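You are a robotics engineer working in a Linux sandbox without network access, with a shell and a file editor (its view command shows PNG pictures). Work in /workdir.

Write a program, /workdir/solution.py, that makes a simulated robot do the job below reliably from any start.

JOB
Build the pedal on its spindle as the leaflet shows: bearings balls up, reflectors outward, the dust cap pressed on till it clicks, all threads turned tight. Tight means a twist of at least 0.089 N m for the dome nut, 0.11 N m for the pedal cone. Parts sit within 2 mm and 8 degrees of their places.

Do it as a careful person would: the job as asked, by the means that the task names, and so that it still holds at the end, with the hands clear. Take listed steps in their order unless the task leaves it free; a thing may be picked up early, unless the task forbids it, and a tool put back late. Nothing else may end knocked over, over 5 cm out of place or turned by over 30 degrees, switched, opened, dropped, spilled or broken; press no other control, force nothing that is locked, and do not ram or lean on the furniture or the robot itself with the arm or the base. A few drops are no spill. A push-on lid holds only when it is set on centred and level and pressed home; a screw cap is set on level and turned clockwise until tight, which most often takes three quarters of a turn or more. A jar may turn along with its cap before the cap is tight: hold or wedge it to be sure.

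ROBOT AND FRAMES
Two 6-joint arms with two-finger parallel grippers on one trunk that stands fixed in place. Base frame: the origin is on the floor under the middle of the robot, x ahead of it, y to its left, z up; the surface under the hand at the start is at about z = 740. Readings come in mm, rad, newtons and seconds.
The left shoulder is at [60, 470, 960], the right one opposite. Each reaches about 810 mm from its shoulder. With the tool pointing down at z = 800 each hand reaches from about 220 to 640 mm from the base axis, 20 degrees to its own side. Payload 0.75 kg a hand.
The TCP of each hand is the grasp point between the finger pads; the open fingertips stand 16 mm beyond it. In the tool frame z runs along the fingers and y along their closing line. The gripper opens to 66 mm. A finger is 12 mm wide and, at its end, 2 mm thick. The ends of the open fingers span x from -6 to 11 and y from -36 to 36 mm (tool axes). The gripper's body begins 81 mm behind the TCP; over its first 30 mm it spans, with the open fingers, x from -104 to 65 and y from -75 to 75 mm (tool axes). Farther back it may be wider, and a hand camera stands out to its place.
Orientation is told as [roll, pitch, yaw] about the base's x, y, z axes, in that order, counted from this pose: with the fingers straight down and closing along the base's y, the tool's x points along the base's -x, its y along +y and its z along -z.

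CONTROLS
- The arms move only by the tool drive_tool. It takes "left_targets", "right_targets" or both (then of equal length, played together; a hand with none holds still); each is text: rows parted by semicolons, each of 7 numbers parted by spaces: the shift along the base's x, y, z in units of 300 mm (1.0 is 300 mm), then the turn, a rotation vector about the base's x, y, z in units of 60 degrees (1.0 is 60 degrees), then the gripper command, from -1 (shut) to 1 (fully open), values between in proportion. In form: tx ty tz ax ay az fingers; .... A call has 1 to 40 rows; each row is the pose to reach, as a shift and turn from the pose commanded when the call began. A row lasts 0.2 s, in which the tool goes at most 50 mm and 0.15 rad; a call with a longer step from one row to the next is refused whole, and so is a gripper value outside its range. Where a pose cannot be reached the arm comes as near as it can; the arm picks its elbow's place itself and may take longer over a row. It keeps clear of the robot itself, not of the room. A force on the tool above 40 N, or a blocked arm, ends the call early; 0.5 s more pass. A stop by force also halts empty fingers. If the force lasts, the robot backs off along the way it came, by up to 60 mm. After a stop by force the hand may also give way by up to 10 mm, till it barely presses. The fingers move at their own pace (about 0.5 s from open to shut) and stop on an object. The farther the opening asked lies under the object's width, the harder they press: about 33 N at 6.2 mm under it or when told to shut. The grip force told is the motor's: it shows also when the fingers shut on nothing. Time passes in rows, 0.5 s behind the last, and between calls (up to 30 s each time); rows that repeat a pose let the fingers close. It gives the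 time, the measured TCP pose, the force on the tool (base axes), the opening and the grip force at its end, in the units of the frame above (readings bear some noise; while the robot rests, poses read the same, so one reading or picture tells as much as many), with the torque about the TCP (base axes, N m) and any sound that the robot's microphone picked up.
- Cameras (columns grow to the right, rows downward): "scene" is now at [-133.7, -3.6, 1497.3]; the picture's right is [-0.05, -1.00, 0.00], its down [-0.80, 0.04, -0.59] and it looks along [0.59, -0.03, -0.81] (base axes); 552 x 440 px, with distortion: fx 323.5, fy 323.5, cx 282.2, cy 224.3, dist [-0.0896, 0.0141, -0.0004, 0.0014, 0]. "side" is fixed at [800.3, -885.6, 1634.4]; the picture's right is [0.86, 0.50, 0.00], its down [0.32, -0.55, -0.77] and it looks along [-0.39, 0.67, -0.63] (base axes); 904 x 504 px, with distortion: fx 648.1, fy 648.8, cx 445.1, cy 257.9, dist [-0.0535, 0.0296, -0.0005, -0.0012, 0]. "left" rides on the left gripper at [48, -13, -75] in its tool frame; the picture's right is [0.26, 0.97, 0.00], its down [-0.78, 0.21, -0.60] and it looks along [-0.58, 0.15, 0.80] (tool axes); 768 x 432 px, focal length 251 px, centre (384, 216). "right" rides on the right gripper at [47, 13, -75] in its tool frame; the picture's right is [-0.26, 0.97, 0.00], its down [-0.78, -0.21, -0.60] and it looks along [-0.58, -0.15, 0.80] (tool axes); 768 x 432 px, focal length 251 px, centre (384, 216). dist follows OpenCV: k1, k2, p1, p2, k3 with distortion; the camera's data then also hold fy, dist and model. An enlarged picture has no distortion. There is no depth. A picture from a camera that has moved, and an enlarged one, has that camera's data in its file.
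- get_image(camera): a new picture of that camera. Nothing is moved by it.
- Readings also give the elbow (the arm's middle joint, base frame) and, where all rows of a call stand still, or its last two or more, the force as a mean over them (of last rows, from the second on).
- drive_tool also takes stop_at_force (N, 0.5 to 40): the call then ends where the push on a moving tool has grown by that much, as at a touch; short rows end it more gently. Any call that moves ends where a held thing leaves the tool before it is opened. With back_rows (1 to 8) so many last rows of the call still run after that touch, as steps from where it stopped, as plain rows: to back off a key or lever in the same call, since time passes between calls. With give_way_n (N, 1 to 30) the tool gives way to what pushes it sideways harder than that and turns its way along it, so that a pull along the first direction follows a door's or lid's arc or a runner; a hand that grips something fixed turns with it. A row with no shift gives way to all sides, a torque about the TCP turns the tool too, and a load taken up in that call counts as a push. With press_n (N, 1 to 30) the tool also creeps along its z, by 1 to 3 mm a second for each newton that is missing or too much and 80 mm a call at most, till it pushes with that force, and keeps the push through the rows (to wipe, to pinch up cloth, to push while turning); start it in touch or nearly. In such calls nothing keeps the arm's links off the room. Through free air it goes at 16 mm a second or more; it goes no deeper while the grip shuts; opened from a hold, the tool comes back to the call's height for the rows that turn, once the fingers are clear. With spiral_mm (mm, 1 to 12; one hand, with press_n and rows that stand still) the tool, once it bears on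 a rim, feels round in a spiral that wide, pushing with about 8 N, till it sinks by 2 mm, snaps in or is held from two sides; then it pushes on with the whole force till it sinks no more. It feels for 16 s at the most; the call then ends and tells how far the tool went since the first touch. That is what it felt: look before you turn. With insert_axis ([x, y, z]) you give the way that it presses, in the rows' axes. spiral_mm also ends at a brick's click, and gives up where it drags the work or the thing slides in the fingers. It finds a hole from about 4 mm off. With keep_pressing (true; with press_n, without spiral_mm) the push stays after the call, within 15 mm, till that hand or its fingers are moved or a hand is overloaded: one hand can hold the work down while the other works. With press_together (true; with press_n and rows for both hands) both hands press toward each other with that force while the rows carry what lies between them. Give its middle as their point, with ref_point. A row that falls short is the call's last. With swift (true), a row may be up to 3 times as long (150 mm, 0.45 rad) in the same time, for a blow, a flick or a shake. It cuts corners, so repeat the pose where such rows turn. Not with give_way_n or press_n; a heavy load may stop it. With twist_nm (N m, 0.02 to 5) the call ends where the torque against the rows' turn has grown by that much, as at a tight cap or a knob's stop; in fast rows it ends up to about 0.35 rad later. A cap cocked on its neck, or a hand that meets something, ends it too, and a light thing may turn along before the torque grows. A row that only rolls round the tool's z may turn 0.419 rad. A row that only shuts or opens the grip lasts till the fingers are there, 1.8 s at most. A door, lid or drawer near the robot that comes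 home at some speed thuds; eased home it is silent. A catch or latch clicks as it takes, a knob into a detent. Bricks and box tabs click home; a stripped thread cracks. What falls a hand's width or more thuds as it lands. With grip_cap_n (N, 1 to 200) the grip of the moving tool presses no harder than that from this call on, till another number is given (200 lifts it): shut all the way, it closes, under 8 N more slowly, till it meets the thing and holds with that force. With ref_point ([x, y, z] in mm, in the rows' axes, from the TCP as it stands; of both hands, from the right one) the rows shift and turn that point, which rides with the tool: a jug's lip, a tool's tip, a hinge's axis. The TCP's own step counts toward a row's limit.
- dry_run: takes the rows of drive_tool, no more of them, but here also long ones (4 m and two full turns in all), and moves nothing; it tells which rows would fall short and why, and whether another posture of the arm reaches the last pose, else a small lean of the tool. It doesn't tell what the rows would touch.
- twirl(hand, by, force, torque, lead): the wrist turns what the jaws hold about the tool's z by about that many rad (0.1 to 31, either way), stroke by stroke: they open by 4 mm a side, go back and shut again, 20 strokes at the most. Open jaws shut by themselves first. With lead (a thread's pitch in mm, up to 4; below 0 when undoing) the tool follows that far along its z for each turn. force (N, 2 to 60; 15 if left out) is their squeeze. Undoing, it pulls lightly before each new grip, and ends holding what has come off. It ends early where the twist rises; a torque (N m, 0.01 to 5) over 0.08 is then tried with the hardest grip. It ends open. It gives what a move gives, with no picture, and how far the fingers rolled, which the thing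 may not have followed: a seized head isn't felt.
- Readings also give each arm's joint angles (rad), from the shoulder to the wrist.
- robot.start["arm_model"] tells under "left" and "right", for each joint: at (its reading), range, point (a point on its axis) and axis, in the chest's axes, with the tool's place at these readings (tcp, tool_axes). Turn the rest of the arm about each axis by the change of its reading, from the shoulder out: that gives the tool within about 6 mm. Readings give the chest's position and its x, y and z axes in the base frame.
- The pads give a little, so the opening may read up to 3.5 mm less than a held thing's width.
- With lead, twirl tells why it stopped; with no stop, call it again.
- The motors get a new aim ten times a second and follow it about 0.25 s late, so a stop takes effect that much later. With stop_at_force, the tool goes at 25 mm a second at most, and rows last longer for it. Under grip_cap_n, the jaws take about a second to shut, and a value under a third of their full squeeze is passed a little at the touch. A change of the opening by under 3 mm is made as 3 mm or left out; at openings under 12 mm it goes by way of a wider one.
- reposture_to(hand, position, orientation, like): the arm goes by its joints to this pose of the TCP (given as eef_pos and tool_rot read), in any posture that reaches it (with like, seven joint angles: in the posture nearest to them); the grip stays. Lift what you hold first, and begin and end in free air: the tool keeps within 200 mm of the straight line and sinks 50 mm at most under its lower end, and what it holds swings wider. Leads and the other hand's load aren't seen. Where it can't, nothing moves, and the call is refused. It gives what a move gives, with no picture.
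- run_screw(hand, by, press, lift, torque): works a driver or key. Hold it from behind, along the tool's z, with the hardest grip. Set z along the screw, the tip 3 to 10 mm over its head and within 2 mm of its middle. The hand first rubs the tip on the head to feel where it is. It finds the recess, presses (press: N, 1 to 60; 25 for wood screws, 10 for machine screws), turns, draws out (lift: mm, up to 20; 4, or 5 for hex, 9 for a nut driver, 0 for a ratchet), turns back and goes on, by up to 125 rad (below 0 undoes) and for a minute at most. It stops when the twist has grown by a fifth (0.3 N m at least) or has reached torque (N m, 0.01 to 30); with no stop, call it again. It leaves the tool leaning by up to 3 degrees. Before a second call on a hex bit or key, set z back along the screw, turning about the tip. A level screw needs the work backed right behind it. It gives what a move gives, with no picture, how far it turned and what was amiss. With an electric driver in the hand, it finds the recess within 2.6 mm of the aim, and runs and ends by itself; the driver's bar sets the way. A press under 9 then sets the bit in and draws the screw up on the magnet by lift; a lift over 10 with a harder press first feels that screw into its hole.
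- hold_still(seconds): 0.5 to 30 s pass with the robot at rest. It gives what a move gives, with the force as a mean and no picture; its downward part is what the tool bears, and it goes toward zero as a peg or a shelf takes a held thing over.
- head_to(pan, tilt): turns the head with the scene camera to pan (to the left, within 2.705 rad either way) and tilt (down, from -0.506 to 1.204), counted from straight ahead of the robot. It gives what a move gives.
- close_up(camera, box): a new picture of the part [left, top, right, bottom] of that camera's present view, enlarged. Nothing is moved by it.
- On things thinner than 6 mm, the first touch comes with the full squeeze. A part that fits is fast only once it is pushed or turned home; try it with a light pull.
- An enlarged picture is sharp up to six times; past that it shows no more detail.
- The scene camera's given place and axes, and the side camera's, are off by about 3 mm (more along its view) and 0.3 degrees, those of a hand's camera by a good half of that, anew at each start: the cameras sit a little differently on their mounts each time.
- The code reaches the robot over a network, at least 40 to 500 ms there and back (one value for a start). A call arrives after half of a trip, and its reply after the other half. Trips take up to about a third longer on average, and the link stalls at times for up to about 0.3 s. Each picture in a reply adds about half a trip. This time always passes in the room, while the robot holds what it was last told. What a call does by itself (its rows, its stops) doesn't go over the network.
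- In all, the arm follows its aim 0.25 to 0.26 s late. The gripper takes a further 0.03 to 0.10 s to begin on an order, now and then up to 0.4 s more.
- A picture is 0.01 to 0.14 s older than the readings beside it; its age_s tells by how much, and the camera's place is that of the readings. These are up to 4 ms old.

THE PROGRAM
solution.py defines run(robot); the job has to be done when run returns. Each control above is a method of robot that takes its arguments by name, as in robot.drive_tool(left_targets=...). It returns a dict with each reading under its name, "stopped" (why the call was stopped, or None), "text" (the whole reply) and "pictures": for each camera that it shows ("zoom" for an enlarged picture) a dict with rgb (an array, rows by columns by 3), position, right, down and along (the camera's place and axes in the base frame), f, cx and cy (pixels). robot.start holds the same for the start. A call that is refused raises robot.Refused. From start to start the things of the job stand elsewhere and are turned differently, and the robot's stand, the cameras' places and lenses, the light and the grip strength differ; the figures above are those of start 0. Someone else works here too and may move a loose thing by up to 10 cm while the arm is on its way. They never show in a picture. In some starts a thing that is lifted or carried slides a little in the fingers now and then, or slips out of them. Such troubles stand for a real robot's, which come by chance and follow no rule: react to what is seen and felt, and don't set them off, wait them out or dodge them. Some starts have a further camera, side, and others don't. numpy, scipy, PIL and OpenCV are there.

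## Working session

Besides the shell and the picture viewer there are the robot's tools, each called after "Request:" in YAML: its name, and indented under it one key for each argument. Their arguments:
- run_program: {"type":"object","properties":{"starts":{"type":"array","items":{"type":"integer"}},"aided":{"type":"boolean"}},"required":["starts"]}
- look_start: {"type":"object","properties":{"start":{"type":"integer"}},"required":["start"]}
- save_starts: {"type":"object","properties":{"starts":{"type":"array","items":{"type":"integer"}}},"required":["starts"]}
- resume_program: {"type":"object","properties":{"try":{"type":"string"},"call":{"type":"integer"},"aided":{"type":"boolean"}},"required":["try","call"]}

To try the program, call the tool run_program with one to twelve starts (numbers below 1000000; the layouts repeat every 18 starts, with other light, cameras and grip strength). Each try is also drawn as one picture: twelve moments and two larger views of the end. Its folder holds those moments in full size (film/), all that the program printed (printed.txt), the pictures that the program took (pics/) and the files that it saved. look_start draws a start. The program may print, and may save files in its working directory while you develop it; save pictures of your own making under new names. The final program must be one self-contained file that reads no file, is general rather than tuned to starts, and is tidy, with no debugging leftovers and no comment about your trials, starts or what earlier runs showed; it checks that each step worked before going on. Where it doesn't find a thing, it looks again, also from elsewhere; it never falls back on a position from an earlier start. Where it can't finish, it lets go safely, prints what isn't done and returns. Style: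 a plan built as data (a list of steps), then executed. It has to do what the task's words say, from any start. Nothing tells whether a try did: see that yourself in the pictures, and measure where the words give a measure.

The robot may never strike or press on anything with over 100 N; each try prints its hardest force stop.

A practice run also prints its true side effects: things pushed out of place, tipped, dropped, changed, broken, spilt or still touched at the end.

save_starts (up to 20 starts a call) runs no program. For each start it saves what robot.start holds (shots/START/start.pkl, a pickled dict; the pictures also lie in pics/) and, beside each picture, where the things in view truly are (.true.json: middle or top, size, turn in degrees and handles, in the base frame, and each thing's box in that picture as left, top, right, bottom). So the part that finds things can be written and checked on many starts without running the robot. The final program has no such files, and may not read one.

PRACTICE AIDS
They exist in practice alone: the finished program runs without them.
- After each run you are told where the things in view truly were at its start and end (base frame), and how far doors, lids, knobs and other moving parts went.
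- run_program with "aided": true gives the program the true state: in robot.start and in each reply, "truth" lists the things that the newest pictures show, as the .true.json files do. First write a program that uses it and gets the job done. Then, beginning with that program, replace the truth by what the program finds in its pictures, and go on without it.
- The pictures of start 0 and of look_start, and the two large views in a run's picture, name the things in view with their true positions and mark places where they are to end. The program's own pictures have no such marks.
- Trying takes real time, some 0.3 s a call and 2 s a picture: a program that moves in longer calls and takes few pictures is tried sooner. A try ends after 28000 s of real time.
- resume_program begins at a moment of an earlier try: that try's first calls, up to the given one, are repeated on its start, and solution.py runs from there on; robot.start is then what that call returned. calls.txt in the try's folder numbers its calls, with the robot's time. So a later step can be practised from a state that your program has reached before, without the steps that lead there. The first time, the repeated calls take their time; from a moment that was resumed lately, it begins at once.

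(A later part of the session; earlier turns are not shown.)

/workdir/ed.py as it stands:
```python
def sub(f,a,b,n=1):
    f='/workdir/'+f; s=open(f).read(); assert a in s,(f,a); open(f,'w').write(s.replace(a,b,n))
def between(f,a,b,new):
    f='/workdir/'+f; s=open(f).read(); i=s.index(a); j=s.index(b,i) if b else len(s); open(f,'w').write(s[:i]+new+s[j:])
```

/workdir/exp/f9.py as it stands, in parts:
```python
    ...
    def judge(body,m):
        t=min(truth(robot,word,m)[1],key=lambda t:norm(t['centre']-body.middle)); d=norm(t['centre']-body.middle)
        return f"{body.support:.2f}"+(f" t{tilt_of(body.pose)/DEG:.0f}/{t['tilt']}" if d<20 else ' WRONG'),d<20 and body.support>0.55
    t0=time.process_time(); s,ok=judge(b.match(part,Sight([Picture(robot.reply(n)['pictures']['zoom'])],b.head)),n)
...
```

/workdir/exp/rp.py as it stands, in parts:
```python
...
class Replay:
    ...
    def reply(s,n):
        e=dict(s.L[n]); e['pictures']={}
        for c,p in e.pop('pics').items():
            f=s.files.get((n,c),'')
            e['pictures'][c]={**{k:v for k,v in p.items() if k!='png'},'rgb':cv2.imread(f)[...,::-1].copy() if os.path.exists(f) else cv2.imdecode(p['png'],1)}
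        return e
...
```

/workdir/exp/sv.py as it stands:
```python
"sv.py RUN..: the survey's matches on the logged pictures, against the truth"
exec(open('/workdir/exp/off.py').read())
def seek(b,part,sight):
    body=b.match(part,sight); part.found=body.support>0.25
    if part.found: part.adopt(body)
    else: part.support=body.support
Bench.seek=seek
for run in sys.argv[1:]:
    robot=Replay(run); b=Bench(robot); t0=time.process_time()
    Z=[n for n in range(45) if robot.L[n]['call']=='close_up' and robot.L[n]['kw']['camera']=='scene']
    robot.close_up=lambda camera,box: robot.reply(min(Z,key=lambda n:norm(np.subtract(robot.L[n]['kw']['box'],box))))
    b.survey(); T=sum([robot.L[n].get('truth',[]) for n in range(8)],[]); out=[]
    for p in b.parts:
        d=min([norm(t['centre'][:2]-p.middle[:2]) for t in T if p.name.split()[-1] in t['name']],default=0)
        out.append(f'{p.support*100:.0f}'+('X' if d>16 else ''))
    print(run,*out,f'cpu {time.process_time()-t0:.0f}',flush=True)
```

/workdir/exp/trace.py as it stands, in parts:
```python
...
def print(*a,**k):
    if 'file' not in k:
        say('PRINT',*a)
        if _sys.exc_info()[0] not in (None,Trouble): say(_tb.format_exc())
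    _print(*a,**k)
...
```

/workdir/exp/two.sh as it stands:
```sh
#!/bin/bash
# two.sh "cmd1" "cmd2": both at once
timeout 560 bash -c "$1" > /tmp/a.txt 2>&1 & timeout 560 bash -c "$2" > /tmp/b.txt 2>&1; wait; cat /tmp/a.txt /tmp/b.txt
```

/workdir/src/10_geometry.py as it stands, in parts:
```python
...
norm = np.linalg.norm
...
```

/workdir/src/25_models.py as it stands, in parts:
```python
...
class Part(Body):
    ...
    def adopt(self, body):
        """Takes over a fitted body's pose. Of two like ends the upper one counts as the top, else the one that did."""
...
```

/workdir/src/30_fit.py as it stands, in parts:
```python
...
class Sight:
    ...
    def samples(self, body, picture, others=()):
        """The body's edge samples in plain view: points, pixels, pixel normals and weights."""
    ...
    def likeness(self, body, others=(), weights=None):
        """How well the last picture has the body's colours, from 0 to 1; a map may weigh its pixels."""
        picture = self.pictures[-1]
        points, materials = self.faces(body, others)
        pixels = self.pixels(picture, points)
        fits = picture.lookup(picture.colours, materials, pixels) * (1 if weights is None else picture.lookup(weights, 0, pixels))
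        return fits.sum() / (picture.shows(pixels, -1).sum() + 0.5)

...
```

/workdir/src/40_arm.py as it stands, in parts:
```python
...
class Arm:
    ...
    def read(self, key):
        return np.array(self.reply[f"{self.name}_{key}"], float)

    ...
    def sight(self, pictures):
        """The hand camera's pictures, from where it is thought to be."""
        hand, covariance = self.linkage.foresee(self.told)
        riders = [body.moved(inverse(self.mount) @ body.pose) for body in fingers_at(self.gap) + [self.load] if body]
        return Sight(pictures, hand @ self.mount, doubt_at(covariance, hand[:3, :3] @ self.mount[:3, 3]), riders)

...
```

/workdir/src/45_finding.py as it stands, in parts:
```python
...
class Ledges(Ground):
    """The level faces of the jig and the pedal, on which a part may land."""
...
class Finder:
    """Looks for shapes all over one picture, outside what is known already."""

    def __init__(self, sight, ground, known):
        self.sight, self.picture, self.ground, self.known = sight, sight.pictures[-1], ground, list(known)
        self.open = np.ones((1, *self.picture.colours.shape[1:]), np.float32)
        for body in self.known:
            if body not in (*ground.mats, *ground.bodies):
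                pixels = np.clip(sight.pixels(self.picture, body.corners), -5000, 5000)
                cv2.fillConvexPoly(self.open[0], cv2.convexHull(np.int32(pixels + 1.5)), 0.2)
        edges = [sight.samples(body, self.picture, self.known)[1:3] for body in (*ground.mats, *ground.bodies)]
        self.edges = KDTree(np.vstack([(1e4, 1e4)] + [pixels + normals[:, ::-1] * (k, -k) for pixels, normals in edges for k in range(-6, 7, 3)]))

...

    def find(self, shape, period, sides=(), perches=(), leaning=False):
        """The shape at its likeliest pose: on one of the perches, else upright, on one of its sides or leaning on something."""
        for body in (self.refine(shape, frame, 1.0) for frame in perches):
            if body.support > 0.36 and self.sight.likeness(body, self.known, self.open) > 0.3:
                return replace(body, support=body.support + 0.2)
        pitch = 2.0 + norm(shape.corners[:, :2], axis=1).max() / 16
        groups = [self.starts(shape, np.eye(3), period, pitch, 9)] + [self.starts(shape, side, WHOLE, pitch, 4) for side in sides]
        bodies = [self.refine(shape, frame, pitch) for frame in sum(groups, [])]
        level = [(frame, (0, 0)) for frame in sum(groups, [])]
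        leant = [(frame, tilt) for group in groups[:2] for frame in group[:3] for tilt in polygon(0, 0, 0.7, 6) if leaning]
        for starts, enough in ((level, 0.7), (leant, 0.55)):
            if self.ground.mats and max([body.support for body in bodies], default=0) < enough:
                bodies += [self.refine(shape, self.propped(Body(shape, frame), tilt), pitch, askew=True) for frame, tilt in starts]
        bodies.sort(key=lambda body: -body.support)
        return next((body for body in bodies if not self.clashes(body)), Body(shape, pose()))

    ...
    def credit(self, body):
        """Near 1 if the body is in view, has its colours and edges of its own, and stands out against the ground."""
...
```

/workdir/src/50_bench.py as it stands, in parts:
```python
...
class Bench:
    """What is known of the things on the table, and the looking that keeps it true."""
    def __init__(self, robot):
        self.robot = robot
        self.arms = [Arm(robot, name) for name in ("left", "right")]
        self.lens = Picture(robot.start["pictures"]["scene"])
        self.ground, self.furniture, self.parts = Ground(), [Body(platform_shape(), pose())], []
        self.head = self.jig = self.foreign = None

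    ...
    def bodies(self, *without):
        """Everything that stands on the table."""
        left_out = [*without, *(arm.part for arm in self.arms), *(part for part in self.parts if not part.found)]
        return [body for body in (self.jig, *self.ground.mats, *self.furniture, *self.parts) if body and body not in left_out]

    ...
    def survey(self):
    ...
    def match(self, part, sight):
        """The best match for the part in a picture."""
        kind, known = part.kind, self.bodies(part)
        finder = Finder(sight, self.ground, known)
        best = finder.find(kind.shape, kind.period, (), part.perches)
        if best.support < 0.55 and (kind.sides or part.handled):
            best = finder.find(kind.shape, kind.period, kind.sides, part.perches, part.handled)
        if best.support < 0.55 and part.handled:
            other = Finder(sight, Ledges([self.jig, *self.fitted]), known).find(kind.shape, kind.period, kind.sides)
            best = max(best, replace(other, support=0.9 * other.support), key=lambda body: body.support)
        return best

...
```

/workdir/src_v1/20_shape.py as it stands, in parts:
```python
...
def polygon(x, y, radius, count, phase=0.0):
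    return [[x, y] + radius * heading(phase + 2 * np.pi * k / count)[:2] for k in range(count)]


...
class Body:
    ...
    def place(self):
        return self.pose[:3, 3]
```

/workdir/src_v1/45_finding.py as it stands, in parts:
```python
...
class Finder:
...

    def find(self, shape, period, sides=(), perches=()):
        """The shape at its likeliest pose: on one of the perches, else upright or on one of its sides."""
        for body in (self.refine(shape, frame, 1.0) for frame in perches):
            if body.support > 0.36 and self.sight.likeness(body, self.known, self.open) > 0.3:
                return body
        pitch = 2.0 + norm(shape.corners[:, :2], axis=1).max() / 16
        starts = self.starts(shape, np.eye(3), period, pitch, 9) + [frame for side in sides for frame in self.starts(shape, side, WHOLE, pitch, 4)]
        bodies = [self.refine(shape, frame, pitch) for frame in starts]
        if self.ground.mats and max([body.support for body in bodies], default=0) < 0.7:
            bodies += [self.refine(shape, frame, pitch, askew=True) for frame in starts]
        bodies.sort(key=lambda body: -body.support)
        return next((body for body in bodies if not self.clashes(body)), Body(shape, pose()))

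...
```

```bash
cd /workdir/exp && cat off.py && cat > sv2.py <<'EOF'
"sv2.py RUN..: details of the survey's matches"
exec(open('/workdir/exp/off.py').read())
def seek(b,part,sight):
    body=b.match(part,sight); part.found=body.support>0.25
    f=Finder(sight,b.ground,b.bodies(part))
    own=f.edges.query(sight.samples(body,f.picture)[1])[0]>2.5
    print('  ',part.name,f'{body.support:.2f}',body.place.round(),f'credit {f.credit(body):.2f} own {own.mean():.2f} like {sight.likeness(body,f.known,f.open):.2f}',flush=True)
    if part.found: part.adopt(body)
    else: part.support=body.support
Bench.seek=seek
for run in sys.argv[1:]:
    robot=Replay(run); b=Bench(robot); t0=time.process_time()
    Z=[n for n in range(45) if robot.L[n]['call']=='close_up' and robot.L[n]['kw']['camera']=='scene']
    def cu(camera,box):
        n=min(Z,key=lambda n:norm(np.subtract(robot.L[n]['kw']['box'],box))); print('zoom',n,box,robot.L[n]['kw']['box']); return robot.reply(n)
    robot.close_up=cu
    b.survey()
EOF
python3 sv2.py 041_start69
```

```text
"offline access to the dumps with the current src"
import os; os.environ["OPENBLAS_NUM_THREADS"]="1"
import sys; sys.path.insert(0,'/workdir/exp')
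exec(open('/workdir/exp/dev.py').read())
from rp import Replay
K6=np.array([1,1,1,57.3,57.3,57.3])
_OBJ={n:v for n,v in list(globals().items()) if isinstance(v,Kind)}; _OBJ.update({n+'.s':v.shape for n,v in list(_OBJ.items())}); _OBJ.update({f'mat{i}':k[0] for i,k in enumerate(KIT)})
_R={}
def undump(path):
    if not path.startswith('/'): path='/workdir/dumps/'+path
    run=path.split('/')[-2]; n=int(os.path.basename(path)[:4])
    if run not in _R: _R.clear(); _R[run]=Replay(run)
    robot=_R[run]; robot.n=n
    class U(pickle.Unpickler):
        def persistent_load(s,n): return robot if n=='robot' else _OBJ.get(n) or globals()[n]
    w,a,k=U(open(path,'rb')).load()
    return w,a,k,robot
def truth(robot,word,n=None):
    n=n or robot.n
    for m in range(n,-1,-1):
        t=[t for t in robot.L.get(m,{}).get('truth',[]) if word in t['name']]
        if t: return m,t
class _Trial(Fitter): pass
zoom 5 [128, 67, 436, 312] [128, 67, 436, 312]
zoom 6 [193, 207, 285, 281] [193, 207, 285, 281]
zoom 7 [263, 204, 356, 278] [263, 204, 356, 278]
zoom 8 [113, 220, 214, 301] [113, 220, 214, 301]
zoom 9 [242, 177, 394, 298] [242, 177, 394, 298]
   reflector 0.25 [ 428. -123.  751.] credit 0.52 own 0.47 like 0.69
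   reflector 0.25 [ 530. -417.  742.] credit 0.63 own 1.00 like 0.87
   seal 1.07 [301.  -5. 757.] credit 0.96 own 1.00 like 0.94
   bearing 0.78 [309. -61. 757.] credit 0.86 own 1.00 like 0.80
   bearing 0.72 [ 374. -109.  758.] credit 0.83 own 1.00 like 0.75
   washer 1.02 [ 316. -121.  758.] credit 0.95 own 1.00 like 0.93
   washer 1.02 [ 322. -176.  758.] credit 0.96 own 1.00 like 0.94
   dust cap 0.67 [361. -46. 749.] credit 0.80 own 0.86 like 0.71
   dome nut 0.57 [430.   7. 749.] credit 0.89 own 1.00 like 0.85
   dome nut 0.49 [443. -77. 753.] credit 0.89 own 1.00 like 0.84
   cone 0.79 [360.  22. 749.] credit 0.91 own 0.96 like 0.87
zoom 11 [62, 191, 228, 324] [62, 191, 228, 324]
   tread block 0.68 [372. 411. 749.] credit 0.92 own 0.87 like 0.90
   tread block 0.56 [321. 404. 749.] credit 0.92 own 0.76 like 0.94
   outer plate 0.99 [247. 453. 759.] credit 0.93 own 0.99 like 0.90
   studded plate 0.55 [426. 267. 756.] credit 0.91 own 1.00 like 0.87
   barrel 0.76 [314. 358. 749.] credit 0.91 own 1.00 like 0.88
zoom 12 [128, 66, 438, 313] [128, 66, 438, 313]
```

```bash
cd /workdir && cat src/25_models.py
```

```text
# ---------------------------------------------------------------- the kit

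WOOD, RED, GREEN, BLUE, BRASS, AMBER, GLOSS, PALE, BLACK, STEEL = range(10)
# Log brightness, red over green and green over blue against the table's wood; then how far each strays.
MATERIALS = np.array([
    [0.00, 0.00, 0.00, 0.30, 0.05, 0.05], [-0.38, 0.45, -0.15, 0.35, 0.10, 0.08],
    [-0.40, -0.30, -0.14, 0.35, 0.08, 0.07], [-0.26, -0.59, -0.70, 0.40, 0.20, 0.20],
    [-0.50, 0.24, 0.35, 0.45, 0.16, 0.25], [-0.55, 0.41, 0.75, 0.40, 0.13, 0.25],
    [-0.10, 0.30, 0.50, 0.45, 0.19, 0.60], [0.00, -0.09, -0.19, 0.45, 0.08, 0.06],
    [-1.25, -0.07, -0.20, 0.55, 0.12, 0.10], [-0.35, -0.03, -0.15, 0.50, 0.11, 0.07]], np.float32)
TABLE = 740.0
MAT = np.array([249.6, 189.6, 9.0])
STUD_OFFSET = 32.0
LEDGES = (21.8, 42.0, 45.0, 111.0, 114.0)
THREAD_PITCH = 1.0


def mat_shape(pegs, stands):
    """A mat with its pegs (x, y, radius, height) and stands (x, y, length, width, height), about the middle of its top."""
    shape = Shape(7.0).prism(rectangle(0, 0, *MAT[:2]), -MAT[2], 0, 1.0, (0.3, 0, 1)).coat(RED, 120)
    for x, y, radius, height in pegs:
        shape.lathe(x, y, [(radius, 0), (radius, height - 0.8), (radius - 0.8, height)], (0.15, 0.2, 0))
    for *outline, height in stands:
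        shape.prism(rectangle(*outline), 0, height, 0, (0.3, 0, 0.5))
    return shape


def small_mat_shape():
    pegs = [(-92, -3, 2.5, 5), (-42, -3, 2.5, 5), (80, -3, 3.6, 5.5), (-60, 57, 11, 3.7)]
    shape = mat_shape(pegs, [(45, 55, 10, 19, 12), (93, 55, 10, 19, 12)])
    for x, y, radius in ((-92, -62, 8), (-35, -62, 8), (20, -3, 8), (25, -62, 5), (80, -62, 5)):
        shape.drum(x, y, 0, 8, radius).drum(x, y, 8, 11, radius / 2)
    return shape.ring_patch(-92, -62, 11.3, 9, BLUE, count=30)


def large_mat_shape():
    pegs = [(28, -45, 2.6, 15.5), (92, -45, 2.6, 15.5), (40, 55, 4.5, 15.5)]
    shape = mat_shape(pegs, [(-62, 55, 80, 25.5, 10)]).solid(rectangle(-66, -45, 80, 25.5), 0, 10)
    return shape.ring_patch(-86, -45, 13, 6, PALE).ring_patch(-46, -45, 13, 6, PALE)


def platform_shape():
    """The front of the robot's own platform."""
    return Shape(12.0).prism(rectangle(83, 0, 200, 1300), 780, 834)


def leaflet_shape(width=408.0, length=303.0, lean=30.0):
    """A board that leans back toward +x from the middle of its foot."""
    corners = np.array([(0, y, z + length / 2) for y, z in rectangle(0, 0, width, length)]) @ ry(lean * DEG).T
    shape, front = Shape(10.0).hull(np.vstack([corners, corners * (1, 1.07, 1) + (4, 0, 0)])), ry(lean * DEG) @ (-1, 0, 0)
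    for a, b in zip(corners, np.roll(corners, 1, 0)):
        shape.line(a, b, front, front)
    return shape.coat(PALE, 200)


def jig_shape(length=130.0, width=96.0, height=21.8, label=(-39.0, 62.5, 11.3), cradle=(32.0, 12.0, 40.2), bed=42.0, lip=(3.6, 46.7),
              collar=(10.6, 33.7), shaft=(4.95, 115.0), tip=(4.0, 2.95, 129.0)):
    shape = Shape(4.0).prism(rectangle(0, 0, length, width), 0, height, 1.5, (0.2, 0.5, 1)).coat(GREEN, 100)
    shape.prism(rectangle(0, *label), height, height, 0, (0, 0, 1), solid=False)
    shape.patch([(x, label[0], height) for x in (-28, -25, -22, 22, 25, 28)], UP, PALE)
    for x in (-cradle[0], cradle[0]):
        shape.prism(rectangle(x, 0, *cradle[1:]), height, bed, 0.8, (0.3, 0.7, 1))
        for side in (-1, 1):
            shape.prism(rectangle(x, side * (cradle[2] - lip[0]) / 2, cradle[1], lip[0]), bed - 1, lip[1], 0.8, (0, 0.3, 0.7))
    shape.lathe(0, 0, [(collar[0], collar[1] - 3.5), collar], (0, 1.5))
    return shape.lathe(0, 0, [(shaft[0], collar[1]), shaft, (tip[0], shaft[1] + 1), (tip[0], tip[2] - 1), tip[1:]], (0.5, 0, 0, 0.5, 1))


def seal_shape(radius=12.0, hole=5.3, height=3.0, bevel=0.4):
    shape = Shape(2.0).lathe(0, 0, [(radius - bevel, 0), (radius, bevel), (radius, height - bevel), (radius - bevel, height)], (0, 1, 1, 0.3))
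    return shape.circle(0, 0, height - bevel + 0.3, hole).ring_patch(0, 0, height, 9, BLUE)


def bearing_shape(radius=10.43, hole=5.2, cage=3.65):
    shape = Shape(2.0).lathe(0, 0, [(radius, 0), (radius, cage)], (0.7, 1))
    return shape.circle(0, 0, cage, hole, weight=1.5).ring_patch(0, 0, cage / 2, radius, BRASS, 0).ring_patch(0, 0, cage, radius - 0.5, BRASS)


def washer_shape(radius=7.96, hole=3.39, height=1.6):
    return Shape(1.5).lathe(0, 0, [(radius, 0), (radius, height)], (0.1, 1)).circle(0, 0, height, hole).ring_patch(0, 0, height, 5.7, PALE)


def nut_shape(corner=7.55, hexagon=7.95, dome=6.22, centre=7.7):
    shape = Shape(1.5).prism(polygon(0, 0, corner, 6, np.pi / 6), 0, hexagon, 0, (0.7, 0.5, 1)).ring_patch(0, 0, centre + 0.77 * dome, 0.64 * dome, BRASS, 50)
    shape.ring_patch(0, 0, hexagon / 2, 0.87 * corner, BRASS, 0, 6)
    return shape.ball(0, 0, centre, dome, hexagon).drum(0, 0, hexagon, centre + 0.5 * dome, 0.87 * dome).drum(0, 0, hexagon, centre + 0.85 * dome, 0.55 * dome)


def cone_shape(radius=10.7, face=10.25, hole=4.28, height=9.2, bevel=0.67):
    shape = Shape(1.8).lathe(0, 0, [(face, 0), (radius, bevel), (radius, height - bevel), (face, height)], (0.6, 1, 1, 0.6))
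    shape.circle(0, 0, height, hole, weight=2).circle(0, 0, 0, hole, (-90, -90), 2)
    return shape.ring_patch(0, 0, height, 7.2, STEEL).ring_patch(0, 0, 0, 7.2, STEEL, -90).ring_patch(0, 0, height / 2, radius, STEEL, 0, 24)


def cap_shape(radius=14.74, face=12.76, side=17.0, height=19.0):
    shape = Shape(2.0).lathe(0, 0, [(radius, 0), (radius, side), (face, height)], (0.7, 1, 0.7))
    return shape.ring_patch(0, 0, height, 9, BLACK).ring_patch(0, 0, side / 2, radius, BLACK, 0)


def barrel_shape(radius=8.94, hole=5.4, height=66.0, bevel=0.45, mouth=0.8):
    shape = Shape(2.0).lathe(0, 0, [(radius, 0), (radius, height - bevel), (radius - bevel, height)], (0.7, 2, 0))
    shape.solids.pop()
    for z in (6, 24, 42, 60):
        shape.ring_patch(0, 0, z, radius, STEEL, 0)
    return shape.circle(0, 0, height - mouth, hole, weight=2).ring_patch(0, 0, height, 7.3, PALE)


def block_shape(back=-11.0, front=13.9, width=24.0, height=66.0, hole=3.34, slot=(7.07, 12.0, 14.1), mouth=9.6):
    """Its origin is under the hole, and its slot faces +x."""
    w, (floor, lip, s), m = width / 2, slot, mouth / 2
    half = [(back, -w), (front, -w), (front, -m), (lip, -m), (lip, -s / 2), (floor, -s / 2)]
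    shape = Shape(2.0).prism(rectangle((back + front) / 2, 0, front - back, width), 0, height, 0, (1.5, 0.3, 0)).coat(BLACK)
    shape.solids.clear()
    shape.solid(rectangle((back + floor) / 2, 0, floor - back, width), 0, height)
    for side in (-1, 1):
        shape.solid(rectangle((back + front) / 2, side * (w + s / 2) / 2, front - back, w - s / 2), 0, height)
        shape.solid(rectangle((lip + front) / 2, side * (w + m) / 2, front - lip, w - m), 0, height)
    shape.prism(half + [(x, -y) for x, y in half[::-1]], height, height, 0, (0, 0, 1.3), solid=False)
    return shape.circle(0, 0, height, hole, weight=1.5)


def reflector_shape(thickness=3.85, width=12.7, height=60.0):
    shape, across = Shape(2.0).prism(rectangle(0, 0, thickness, width), 0, height, 0, (2.5, 0.4, 2)).coat(AMBER), range(-4, 5, 2)
    return shape.patch([(0, y, 0) for y in across], -UP, GLOSS).patch([(0, y, height) for y in across], UP, GLOSS)


def strip_shape(straight, radius, thickness, hole):
    """The round-ended strip of both end plates."""
    shape = Shape(2.5)
    for z, slopes, up in ((0, (-90, 0), -UP), (thickness, (0, 90), UP)):
        for side in (-1, 1):
            shape.line((-straight, side * radius, z), (straight, side * radius, z), (0, side, 0), up, weight=1 if z else 0.3)
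            shape.circle(side * straight, 0, z, radius, slopes, 1 if z else 0.3, (-90 * side, -90 * side + 180))
        shape.circle(0, 0, z, hole, (slopes[0] + slopes[1],) * 2, 1.5)
    ends = [[side * straight, 0] + radius * heading(a - side * np.pi / 2)[:2] for side in (1, -1) for a in np.linspace(0, np.pi, 7)]
    return shape.solid(ends, 0, thickness).coat(STEEL)


def studded_plate_shape(straight=31.9, radius=15.7, thickness=3.0, hole=5.26, offset=32.0, stud=2.95, face=2.0, height=80.6, tab=(32.0, 13.7, 14.0, 2.0, 6.5)):
    shape = strip_shape(straight, radius, thickness, hole)
    for side in (-1, 1):
        shape.lathe(side * offset, 0, [(stud, thickness), (stud, height - 0.8), (face, height)], (0.3, 0.5, 0.7))
        for z in (20, 45, 70):
            shape.ring_patch(side * offset, 0, z, stud, STEEL, 0, 8)
        for edge in (-1, 1):
            shape.prism(rectangle(side * tab[0], edge * tab[1], *tab[2:4]), thickness, tab[4], 0, (0, 0, 0.3))
    return shape


def outer_plate_shape(straight=31.9, radius=15.7, thickness=3.0, hole=5.26, offset=32.0, eye=3.25, cup=(12.6, 11.0, 6.7)):
    shape = strip_shape(straight, radius, thickness, hole)
    for side in (-1, 1):
        shape.circle(side * offset, 0, thickness, eye, weight=1.5)
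    outside, inside = (polygon(0, 0, reach, 8) for reach in (cup[0] + 0.5, cup[1] + 0.8))
    for k in range(8):
        shape.solid([outside[k - 1], outside[k], inside[k], inside[k - 1]], thickness, 8.0)
    return shape.circle(0, 0, cup[2], cup[0], weight=0.4).circle(0, 0, cup[2], cup[1], weight=0.4).circle(0, 0, thickness, cup[0], (0, 0), 0.4)


def finger_shape(side):
    """One finger in the tool's axes, as it stands when the gripper is shut."""
    def spots(*rows):
        return np.array(rows, float) * [1, side, 1]

    end = spots((-1.25, -0.13, 16.6), (8.6, -0.03, 17.05), (8.6, 2.4, 16.0), (-1.25, 2.0, 16.0))
    knee = spots((-22.45, 5.76, -43), (20.55, 5.76, -43), (20.55, 27.8, -43), (-22.45, 27.8, -43))
    root = spots(*itertools.product((-26, 30), (7, 30), (-53, -82)))
    shape = Shape(1.5).hull(np.vstack([end, knee])).hull(np.vstack([knee, root])).line(end[0], end[1], -UP, weight=3)
    for k in (0, 2):
        shape.line(end[k], 0.4 * end[k] + 0.6 * knee[k], -UP)
    return shape


def gripper_shape():
    """The gripper without its fingers, in the tool's axes: rail, housing, camera, wrist and palm."""
    shape = Shape(10.0)
    for x0, x1, width, low, high in ((-38, 38, 150, -111, -81), (-106, 0, 52, -165, -81), (36, 66, 50, -100, -71), (-30, 30, 74, -230, -111), (-22, 22, 44, -81, -77)):
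        shape.solid(rectangle((x0 + x1) / 2, 0, x1 - x0, width), low, high)
    return shape


@dataclass(eq=False)
class Grip:
    """A way to hold a part, told in its own axes."""
    point: tuple            # where the pads meet it
    width: float
    depth: float            # how far beyond that point the fingertips must reach at least
    period: float = 0.0     # the fingers close along y turned by the phase and any number of periods; 0 is any turn
    phase: float = 0.0
    cost: float = 0.0
    fits: bool = True       # whether the part can go on the pedal when held so


@dataclass(eq=False)
class Kind:
    name: str
    shape: Shape
    grips: list
    period: float = 0.0         # the turn after which it looks the same; 0 if it is round
    sides: tuple = ()           # how it can lie other than upright
    tip: float = 40 * DEG       # from this tilt it falls upright
    reversible: bool = False    # whether both ends look alike
    threaded: bool = False
    tight: bool = False         # whether it must be pressed home
    tries: int = 0              # after so many at the spindle's shoulder it is let go to find its own way
    squeeze: float = 9.0        # how far under its width the fingers are told to shut
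    drop: float = 8.0           # how far above its seat it may be let go
    mouth: tuple = ()           # points in an opening that only its top has, and points beside it
    top: tuple = None           # the height at which the fingertips press it home, and their opening

    @property
    def radius(self):
        return norm(self.shape.corners[:, :2], axis=1).max()


WHOLE, HALF, QUARTER, SIXTH = 2 * np.pi, np.pi, np.pi / 2, np.pi / 3
JIG = Kind("jig", jig_shape(), [Grip((0, 0, 28.5), 21.2, 3.0)], HALF)
SEAL = Kind("seal", seal_shape(), [Grip((0, 0, 1.5), 24.0, 0.5)], reversible=True, tries=2, top=(3.0, 13.5))
BEARING = Kind("bearing", bearing_shape(), [Grip((0, 0, 2.0), 20.9, 1.0)], tight=True, tries=1, top=(5.2, 13.0))
STUDDED_PLATE = Kind("studded plate", studded_plate_shape(), [Grip((0, 0, 1.5), 31.4, 0.5, HALF, cost=3.0)] + [
    Grip((x, 0, 62.0), 5.9, 1.0, HALF, QUARTER) for x in (-STUD_OFFSET, STUD_OFFSET)], HALF, (rx(99 * DEG),), 28 * DEG, top=(3.0, 16.0))
BARREL = Kind("barrel", barrel_shape(), [Grip((0, 0, 55.0), 17.9, 1.0), Grip((0, 0, 33.0), 17.9, 1.0, fits=False)], 0, (rx(QUARTER),), 0, True, tries=5, squeeze=3.5, top=(66.0, 13.0))
BLOCK = Kind("tread block", block_shape(), [Grip((0, 0, 55.0), 24.0, 1.0, HALF), Grip((1.45, 0, 55.0), 24.9, 1.0, HALF, QUARTER, 1.0, False),
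 Grip((0, 0, 33.0), 24.0, 1.0, HALF, fits=False), Grip((1.45, 0, 33.0), 24.9, 1.0, HALF, QUARTER, 1.0, False)],
             WHOLE, tuple(rx(QUARTER) @ rz(k * QUARTER) for k in range(4)), 0, squeeze=3.5, top=(66.0, 14.0),
             mouth=tuple(list(itertools.product((8, 9.5, 11), across, (66,))) for across in ((-6, -3, 0, 3, 6), (-10.5, -8.5, 8.5, 10.5))))
REFLECTOR = Kind("reflector", reflector_shape(), [Grip((0, 0, 53.0), 12.7, 1.0, HALF), Grip((0, 0, 53.0), 3.85, 1.0, HALF, QUARTER, 2.0), Grip((0, 0, 30.0), 12.7, 1.0, HALF, fits=False)], HALF, (ry(QUARTER),), 0, True, squeeze=3.5, drop=17, top=(60.0, 3.0))
OUTER_PLATE = Kind("outer plate", outer_plate_shape(), [Grip((0, 0, 1.5), 31.4, 0.5, HALF)], HALF, top=(8.0, 22.0))
WASHER = Kind("washer", washer_shape(), [Grip((0, 0, 1.6), 15.9, 1.0)], reversible=True, top=(1.6, 9.5))
NUT = Kind("dome nut", nut_shape(), [Grip((0, 0, 6.4), 13.1, 2.5, SIXTH, QUARTER), Grip((0, 0, 4.5), 15.1, 2.5, SIXTH, 0, 3.0, False)], SIXTH, (ry(QUARTER),), 25 * DEG, threaded=True)
CONE = Kind("cone", cone_shape(), [Grip((0, 0, 6.0), 21.4, 2.0)], 0, (rx(QUARTER),), reversible=True, threaded=True)
CAP = Kind("dust cap", cap_shape(), [Grip((0, 0, 9.0), 29.5, 1.0)], squeeze=4.5, top=(19.0, 12.5))

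# What each mat holds, the most striking first, with the places of the posts that some parts are kept on.
KIT = [
    (large_mat_shape(), [(BLOCK, []), (BLOCK, []), (OUTER_PLATE, [(-66, -45, 10)]), (STUDDED_PLATE, []), (BARREL, [])]),
    (small_mat_shape(), [(REFLECTOR, [(45, 55, 0)]), (REFLECTOR, [(93, 55, 0)]), (SEAL, [(-92, -62, 8.3)]),
                         (BEARING, [(-35, -62, 8.3)]), (BEARING, [(20, -3, 8.3)]), (WASHER, [(25, -62, 8.8)]),
                         (WASHER, [(80, -62, 8.8)]), (CAP, []), (NUT, []), (NUT, []), (CONE, [])])]


@dataclass(eq=False)
class Part(Body):
    kind: Kind = None
    perches: list = field(default_factory=list)
    found: bool = False
    handled: bool = False       # whether it may have fallen anywhere
    seat: np.ndarray = None     # its pose on the jig, once it is fitted
    inverted: bool = False      # whether the end that counts as its top has proved to be its bottom

    @property
    def lying(self):
        return self.pose[2, 2] < 0.5

    def swap_ends(self):
        middle = pose(self.shape.bounds[0])
        self.pose = self.pose @ middle @ pose(axes=rx(HALF)) @ inverse(middle)

    def note_ends(self, inverted):
        """Notes what is known of its ends. If it lies on its side, the other end can count as its top at once."""
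        self.inverted = inverted and not self.lying
        if inverted and self.lying:
            self.swap_ends()

    def adopt(self, body):
        """Takes over a fitted body's pose. Of two like ends the upper one counts as the top, else the one that did."""
        top = UP if abs(body.pose[2, 2]) > 0.3 else self.pose[:3, 2]
        self.pose, self.spread, self.support, self.found = body.pose, body.spread, body.support, True
        if self.kind.reversible and body.pose[:3, 2] @ top < 0:
            self.swap_ends()
```

```bash
cd /workdir/exp && ./two.sh "python3 sv2.py 041_start56" "python3 sv2.py 042_start81" | grep -v zoom; cat f9.py
```

```text
   reflector 0.60 [ 467. -319.  749.] credit 0.65 own 0.54 like 0.84
   reflector 0.61 [ 457. -366.  749.] credit 0.68 own 0.53 like 0.92
   seal 1.04 [ 378. -162.  757.] credit 0.96 own 1.00 like 0.94
   bearing 0.67 [ 367. -218.  757.] credit 0.90 own 1.00 like 0.86
   bearing 0.60 [ 415. -283.  757.] credit 0.83 own 1.00 like 0.76
   washer 0.96 [ 355. -277.  758.] credit 0.96 own 1.00 like 0.94
   washer 0.96 [ 345. -331.  758.] credit 0.96 own 1.00 like 0.94
   dust cap 0.65 [ 480. -190.  749.] credit 0.80 own 0.78 like 0.74
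   dome nut 0.57 [ 461. -237.  749.] credit 0.90 own 1.00 like 0.85
   dome nut 0.38 [ 474. -502.  747.] credit 0.73 own 1.00 like 0.69
   cone 0.55 [ 295. -328.  751.] credit 0.90 own 0.83 like 0.86
   tread block 0.69 [527. 161. 749.] credit 0.88 own 0.87 like 0.83
   tread block 0.68 [573. 123. 749.] credit 0.96 own 0.89 like 0.94
   outer plate 0.99 [504. 281. 759.] credit 0.93 own 0.98 like 0.89
   studded plate 0.60 [617. 301. 748.] credit 0.94 own 0.84 like 0.91
   barrel 0.67 [533. 221. 749.] credit 0.92 own 0.77 like 0.93
   reflector 0.59 [ 546. -356.  749.] credit 0.68 own 0.52 like 0.92
   reflector 0.57 [ 548. -404.  749.] credit 0.67 own 0.51 like 0.94
   seal 1.05 [ 421. -224.  757.] credit 0.96 own 1.00 like 0.94
   bearing 0.73 [ 424. -281.  758.] credit 0.85 own 1.00 like 0.79
   bearing 0.67 [ 486. -333.  757.] credit 0.78 own 1.00 like 0.68
   washer 0.90 [ 426. -341.  758.] credit 0.96 own 1.00 like 0.94
   washer 0.86 [ 429. -396.  759.] credit 0.96 own 1.00 like 0.94
   dust cap 0.65 [ 546. -307.  749.] credit 0.81 own 1.00 like 0.72
   dome nut 0.56 [ 464. -239.  749.] credit 0.87 own 1.00 like 0.81
   dome nut 0.33 [ 584. -548.  747.] credit 0.71 own 1.00 like 0.72
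   cone 0.49 [ 425. -443.  748.] credit 0.83 own 0.71 like 0.89
   tread block 0.77 [472. 149. 749.] credit 0.94 own 0.93 like 0.91
   tread block 0.70 [567. 146. 749.] credit 0.94 own 0.87 like 0.91
   outer plate 1.00 [476. 240. 758.] credit 0.92 own 1.00 like 0.89
   studded plate 0.64 [610. 243. 749.] credit 0.93 own 0.86 like 0.90
   barrel 0.70 [539.  93. 749.] credit 0.95 own 0.88 like 0.93
"finder on the dropped parts: head camera's first glance (and its enlargement), then the first hand view"
exec(open('/workdir/exp/off.py').read())
import glob
for f in sorted(sum([glob.glob(f'/workdir/dumps/042_start{a}*_seek.pkl' if '/' in a else f'/workdir/dumps/042_start{a}/*_seek.pkl') for a in sys.argv[1:]],[])):
    b,(part,),k,robot=undump(f); n=robot.n; part.handled=True; word=part.name.split()[-1] if 'plate' not in part.name else part.name.split()[0]
    if part.kind is CAP: continue
    def judge(body,m):
        t=min(truth(robot,word,m)[1],key=lambda t:norm(t['centre']-body.middle)); d=norm(t['centre']-body.middle)
        return f"{body.support:.2f}"+(f" t{tilt_of(body.pose)/DEG:.0f}/{t['tilt']}" if d<20 else ' WRONG'),d<20 and body.support>0.55
    t0=time.process_time(); s,ok=judge(b.match(part,Sight([Picture(robot.reply(n)['pictures']['zoom'])],b.head)),n)
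    if ok: continue
    for m in range(n,n+16):
        e=robot.L.get(m)
        if e and e['call']=='get_image' and e['kw']['camera']!='scene':
            arm=b.arms[e['kw']['camera']=='right']; arm.note(robot.reply(m-1)); robot.n=m-1
            try: s+=' | hand '+judge(b.match(part,b.look(arm,b.landmark_near(part.place),part.surroundings(5),0)),m)[0]
            except KeyError as e: s+=str(e)
            break
    print(f.split('start')[1][:7],part.name,s,f'cpu {time.process_time()-t0:.0f}',flush=True)
```

```bash
cd /workdir && for r in 041_start56 041_start64 042_start81; do echo == $r; grep -a "match \(dome\|cone\)" runs/$r/say.txt | head -14 | cut -c1-110; done; python3 - <<'EOF'
import sys; sys.argv=['x']
exec(open('/workdir/exp/off.py').read())
for run in ('041_start56','041_start64','042_start81'):
    robot=Replay(run); T=sum([robot.L[n].get('truth',[]) for n in range(8)],[])
    print(run,{(t['name'],tuple(t['centre'])) for t in T if 'nut' in t['name'] or 'cone' in t['name']})
EOF
```

```text
== 041_start56
[9]   match dome nut 0.57 [461 -237 749] tilt 0
[9]   match dome nut 0.38 [474 -502 747] tilt 90
[10]   match dome nut 0.29 [504 -497 747] tilt 90
[11]   match dome nut 0.55 [492 -282 750] tilt 5
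[12]   match dome nut 0.65 [491 -282 749] tilt 0
[12]   match cone 0.55 [295 -328 751] tilt 90
[13]   match cone 0.55 [307 -332 746] tilt 89
== 041_start64
[9]   match dome nut 0.57 [467 -116 749] tilt 7
[9]   match dome nut 0.53 [419 -171 749] tilt 0
[10]   match dome nut 0.64 [419 -171 749] tilt 0
[10]   match cone 0.77 [430 -301 749] tilt 0
== 042_start81
[9]   match dome nut 0.56 [464 -239 749] tilt 0
[9]   match dome nut 0.50 [483 -271 749] tilt 0
[10]   match dome nut 0.62 [482 -271 749] tilt 0
[10]   match cone 0.54 [425 -443 748] tilt 49
[11]   match cone 0.61 [424 -442 748] tilt 49
[1360]   match dome nut 0.72 [420 -168 740] tilt 0
[1482]   match cone 0.38 [552 73 750] tilt 17
[1483]   match cone 0.39 [543 83 760] tilt 90
[1484]   match cone 0.28 [222 -196 751] tilt 90
[1485]   match cone 0.30 [231 -212 751] tilt 90
[1486]   match cone 0.33 [233 348 750] tilt 108
[1487]   match cone 0.24 [230 489 751] tilt 90
[1488]   match cone 0.30 [554 34 751] tilt 90
[1489]   match cone 0.33 [543 84 760] tilt 90
041_start56 {('pedal cone', (301.0, -326.0, 750.0)), ('dome nut', (493.0, -278.0, 756.0)), ('dome nut', (461.0, -233.0, 756.0))}
041_start64 {('pedal cone', (426.0, -297.0, 753.0)), ('dome nut', (415.0, -167.0, 756.0)), ('dome nut', (462.0, -111.0, 756.0))}
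042_start81 {('dome nut', (477.0, -265.0, 756.0)), ('dome nut', (459.0, -233.0, 756.0)), ('pedal cone', (422.0, -440.0, 750.0))}
```

```bash
cd /workdir && cat > _e.py <<'EOF'
from ed import *
f='src/45_finding.py'
sub(f,'''    def __init__(self, sight, ground, known):
        self.sight, self.picture, self.ground, self.known = sight, sight.pictures[-1], ground, list(known)
''','''    def __init__(self, sight, ground, known, fallen=False):
        self.sight, self.picture, self.ground, self.known, self.fallen = sight, sight.pictures[-1], ground, list(known), fallen
''')
sub(f,"for body in (*ground.mats, *ground.bodies)]\n        self.edges","for body in (*ground.mats, *ground.bodies) if fallen]\n        self.edges")
sub(f,"def find(self, shape, period, sides=(), perches=(), leaning=False):","def find(self, shape, period, sides=(), perches=()):")
sub(f,"on one of its sides or leaning on something.","on one of its sides or, if it has fallen, leaning.")
sub(f,"polygon(0, 0, 0.7, 6) if leaning]","polygon(0, 0, 0.7, 6) if self.fallen]")
f='src/50_bench.py'
between(f,"        finder = Finder(sight, self.ground, known)\n","            best = max(best, replace(other",'''        best = Finder(sight, self.ground, known).find(kind.shape, kind.period, (), part.perches)
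        if best.support < 0.55 and (kind.sides or part.handled):
            best = Finder(sight, self.ground, known, part.handled).find(kind.shape, kind.period, kind.sides)
        if best.support < 0.55 and part.handled:
            other = Finder(sight, Ledges([self.jig, *self.fitted]), known, True).find(kind.shape, kind.period, kind.sides)
''')
EOF
python3 _e.py && cat ed.py && sed -n '/def match/,/return best/p' src/50_bench.py && cd exp && ./two.sh "python3 sv.py 042_start86 041_start69 041_start70 042_start76" "python3 sv.py 042_start84 041_start56 041_start64 042_start81"
```

```text
def sub(f,a,b,n=1):
    f='/workdir/'+f; s=open(f).read(); assert a in s,(f,a); open(f,'w').write(s.replace(a,b,n))
def between(f,a,b,new):
    f='/workdir/'+f; s=open(f).read(); i=s.index(a); j=s.index(b,i) if b else len(s); open(f,'w').write(s[:i]+new+s[j:])
    def match(self, part, sight):
        """The best match for the part in a picture."""
        kind, known = part.kind, self.bodies(part)
        best = Finder(sight, self.ground, known).find(kind.shape, kind.period, (), part.perches)
        if best.support < 0.55 and (kind.sides or part.handled):
            best = Finder(sight, self.ground, known, part.handled).find(kind.shape, kind.period, kind.sides)
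        if best.support < 0.55 and part.handled:
            other = Finder(sight, Ledges([self.jig, *self.fitted]), known, True).find(kind.shape, kind.period, kind.sides)
            best = max(best, replace(other, support=0.9 * other.support), key=lambda body: body.support)
        return best
042_start86 72 74 105 74 66 88 88 68 57 51 75 70 66 100 67 70 cpu 15
041_start69 67 67 107 78 72 102 102 67 57 49 79 68 59 99 55 76 cpu 17
041_start70 67 73 105 65 62 97 101 66 55 51 72 70 70 103 62 80 cpu 16
042_start76 72 72 102 63 72 70 73 106 72 72 99 98 68 56 48 59 cpu 15
042_start84 66 59 99 57 75 72 75 105 68 69 94 90 66 54 52 77 cpu 17
041_start56 74 77 104 67 60 96 96 66 57 38X 55 69 68 99 60 70 cpu 18
041_start64 79 76 105 66 60 102 102 67 58 53 77 75 73 102 67 68 cpu 15
042_start81 74 73 105 73 67 90 86 65 56 50 54 77 70 100 64 70 cpu 15
```

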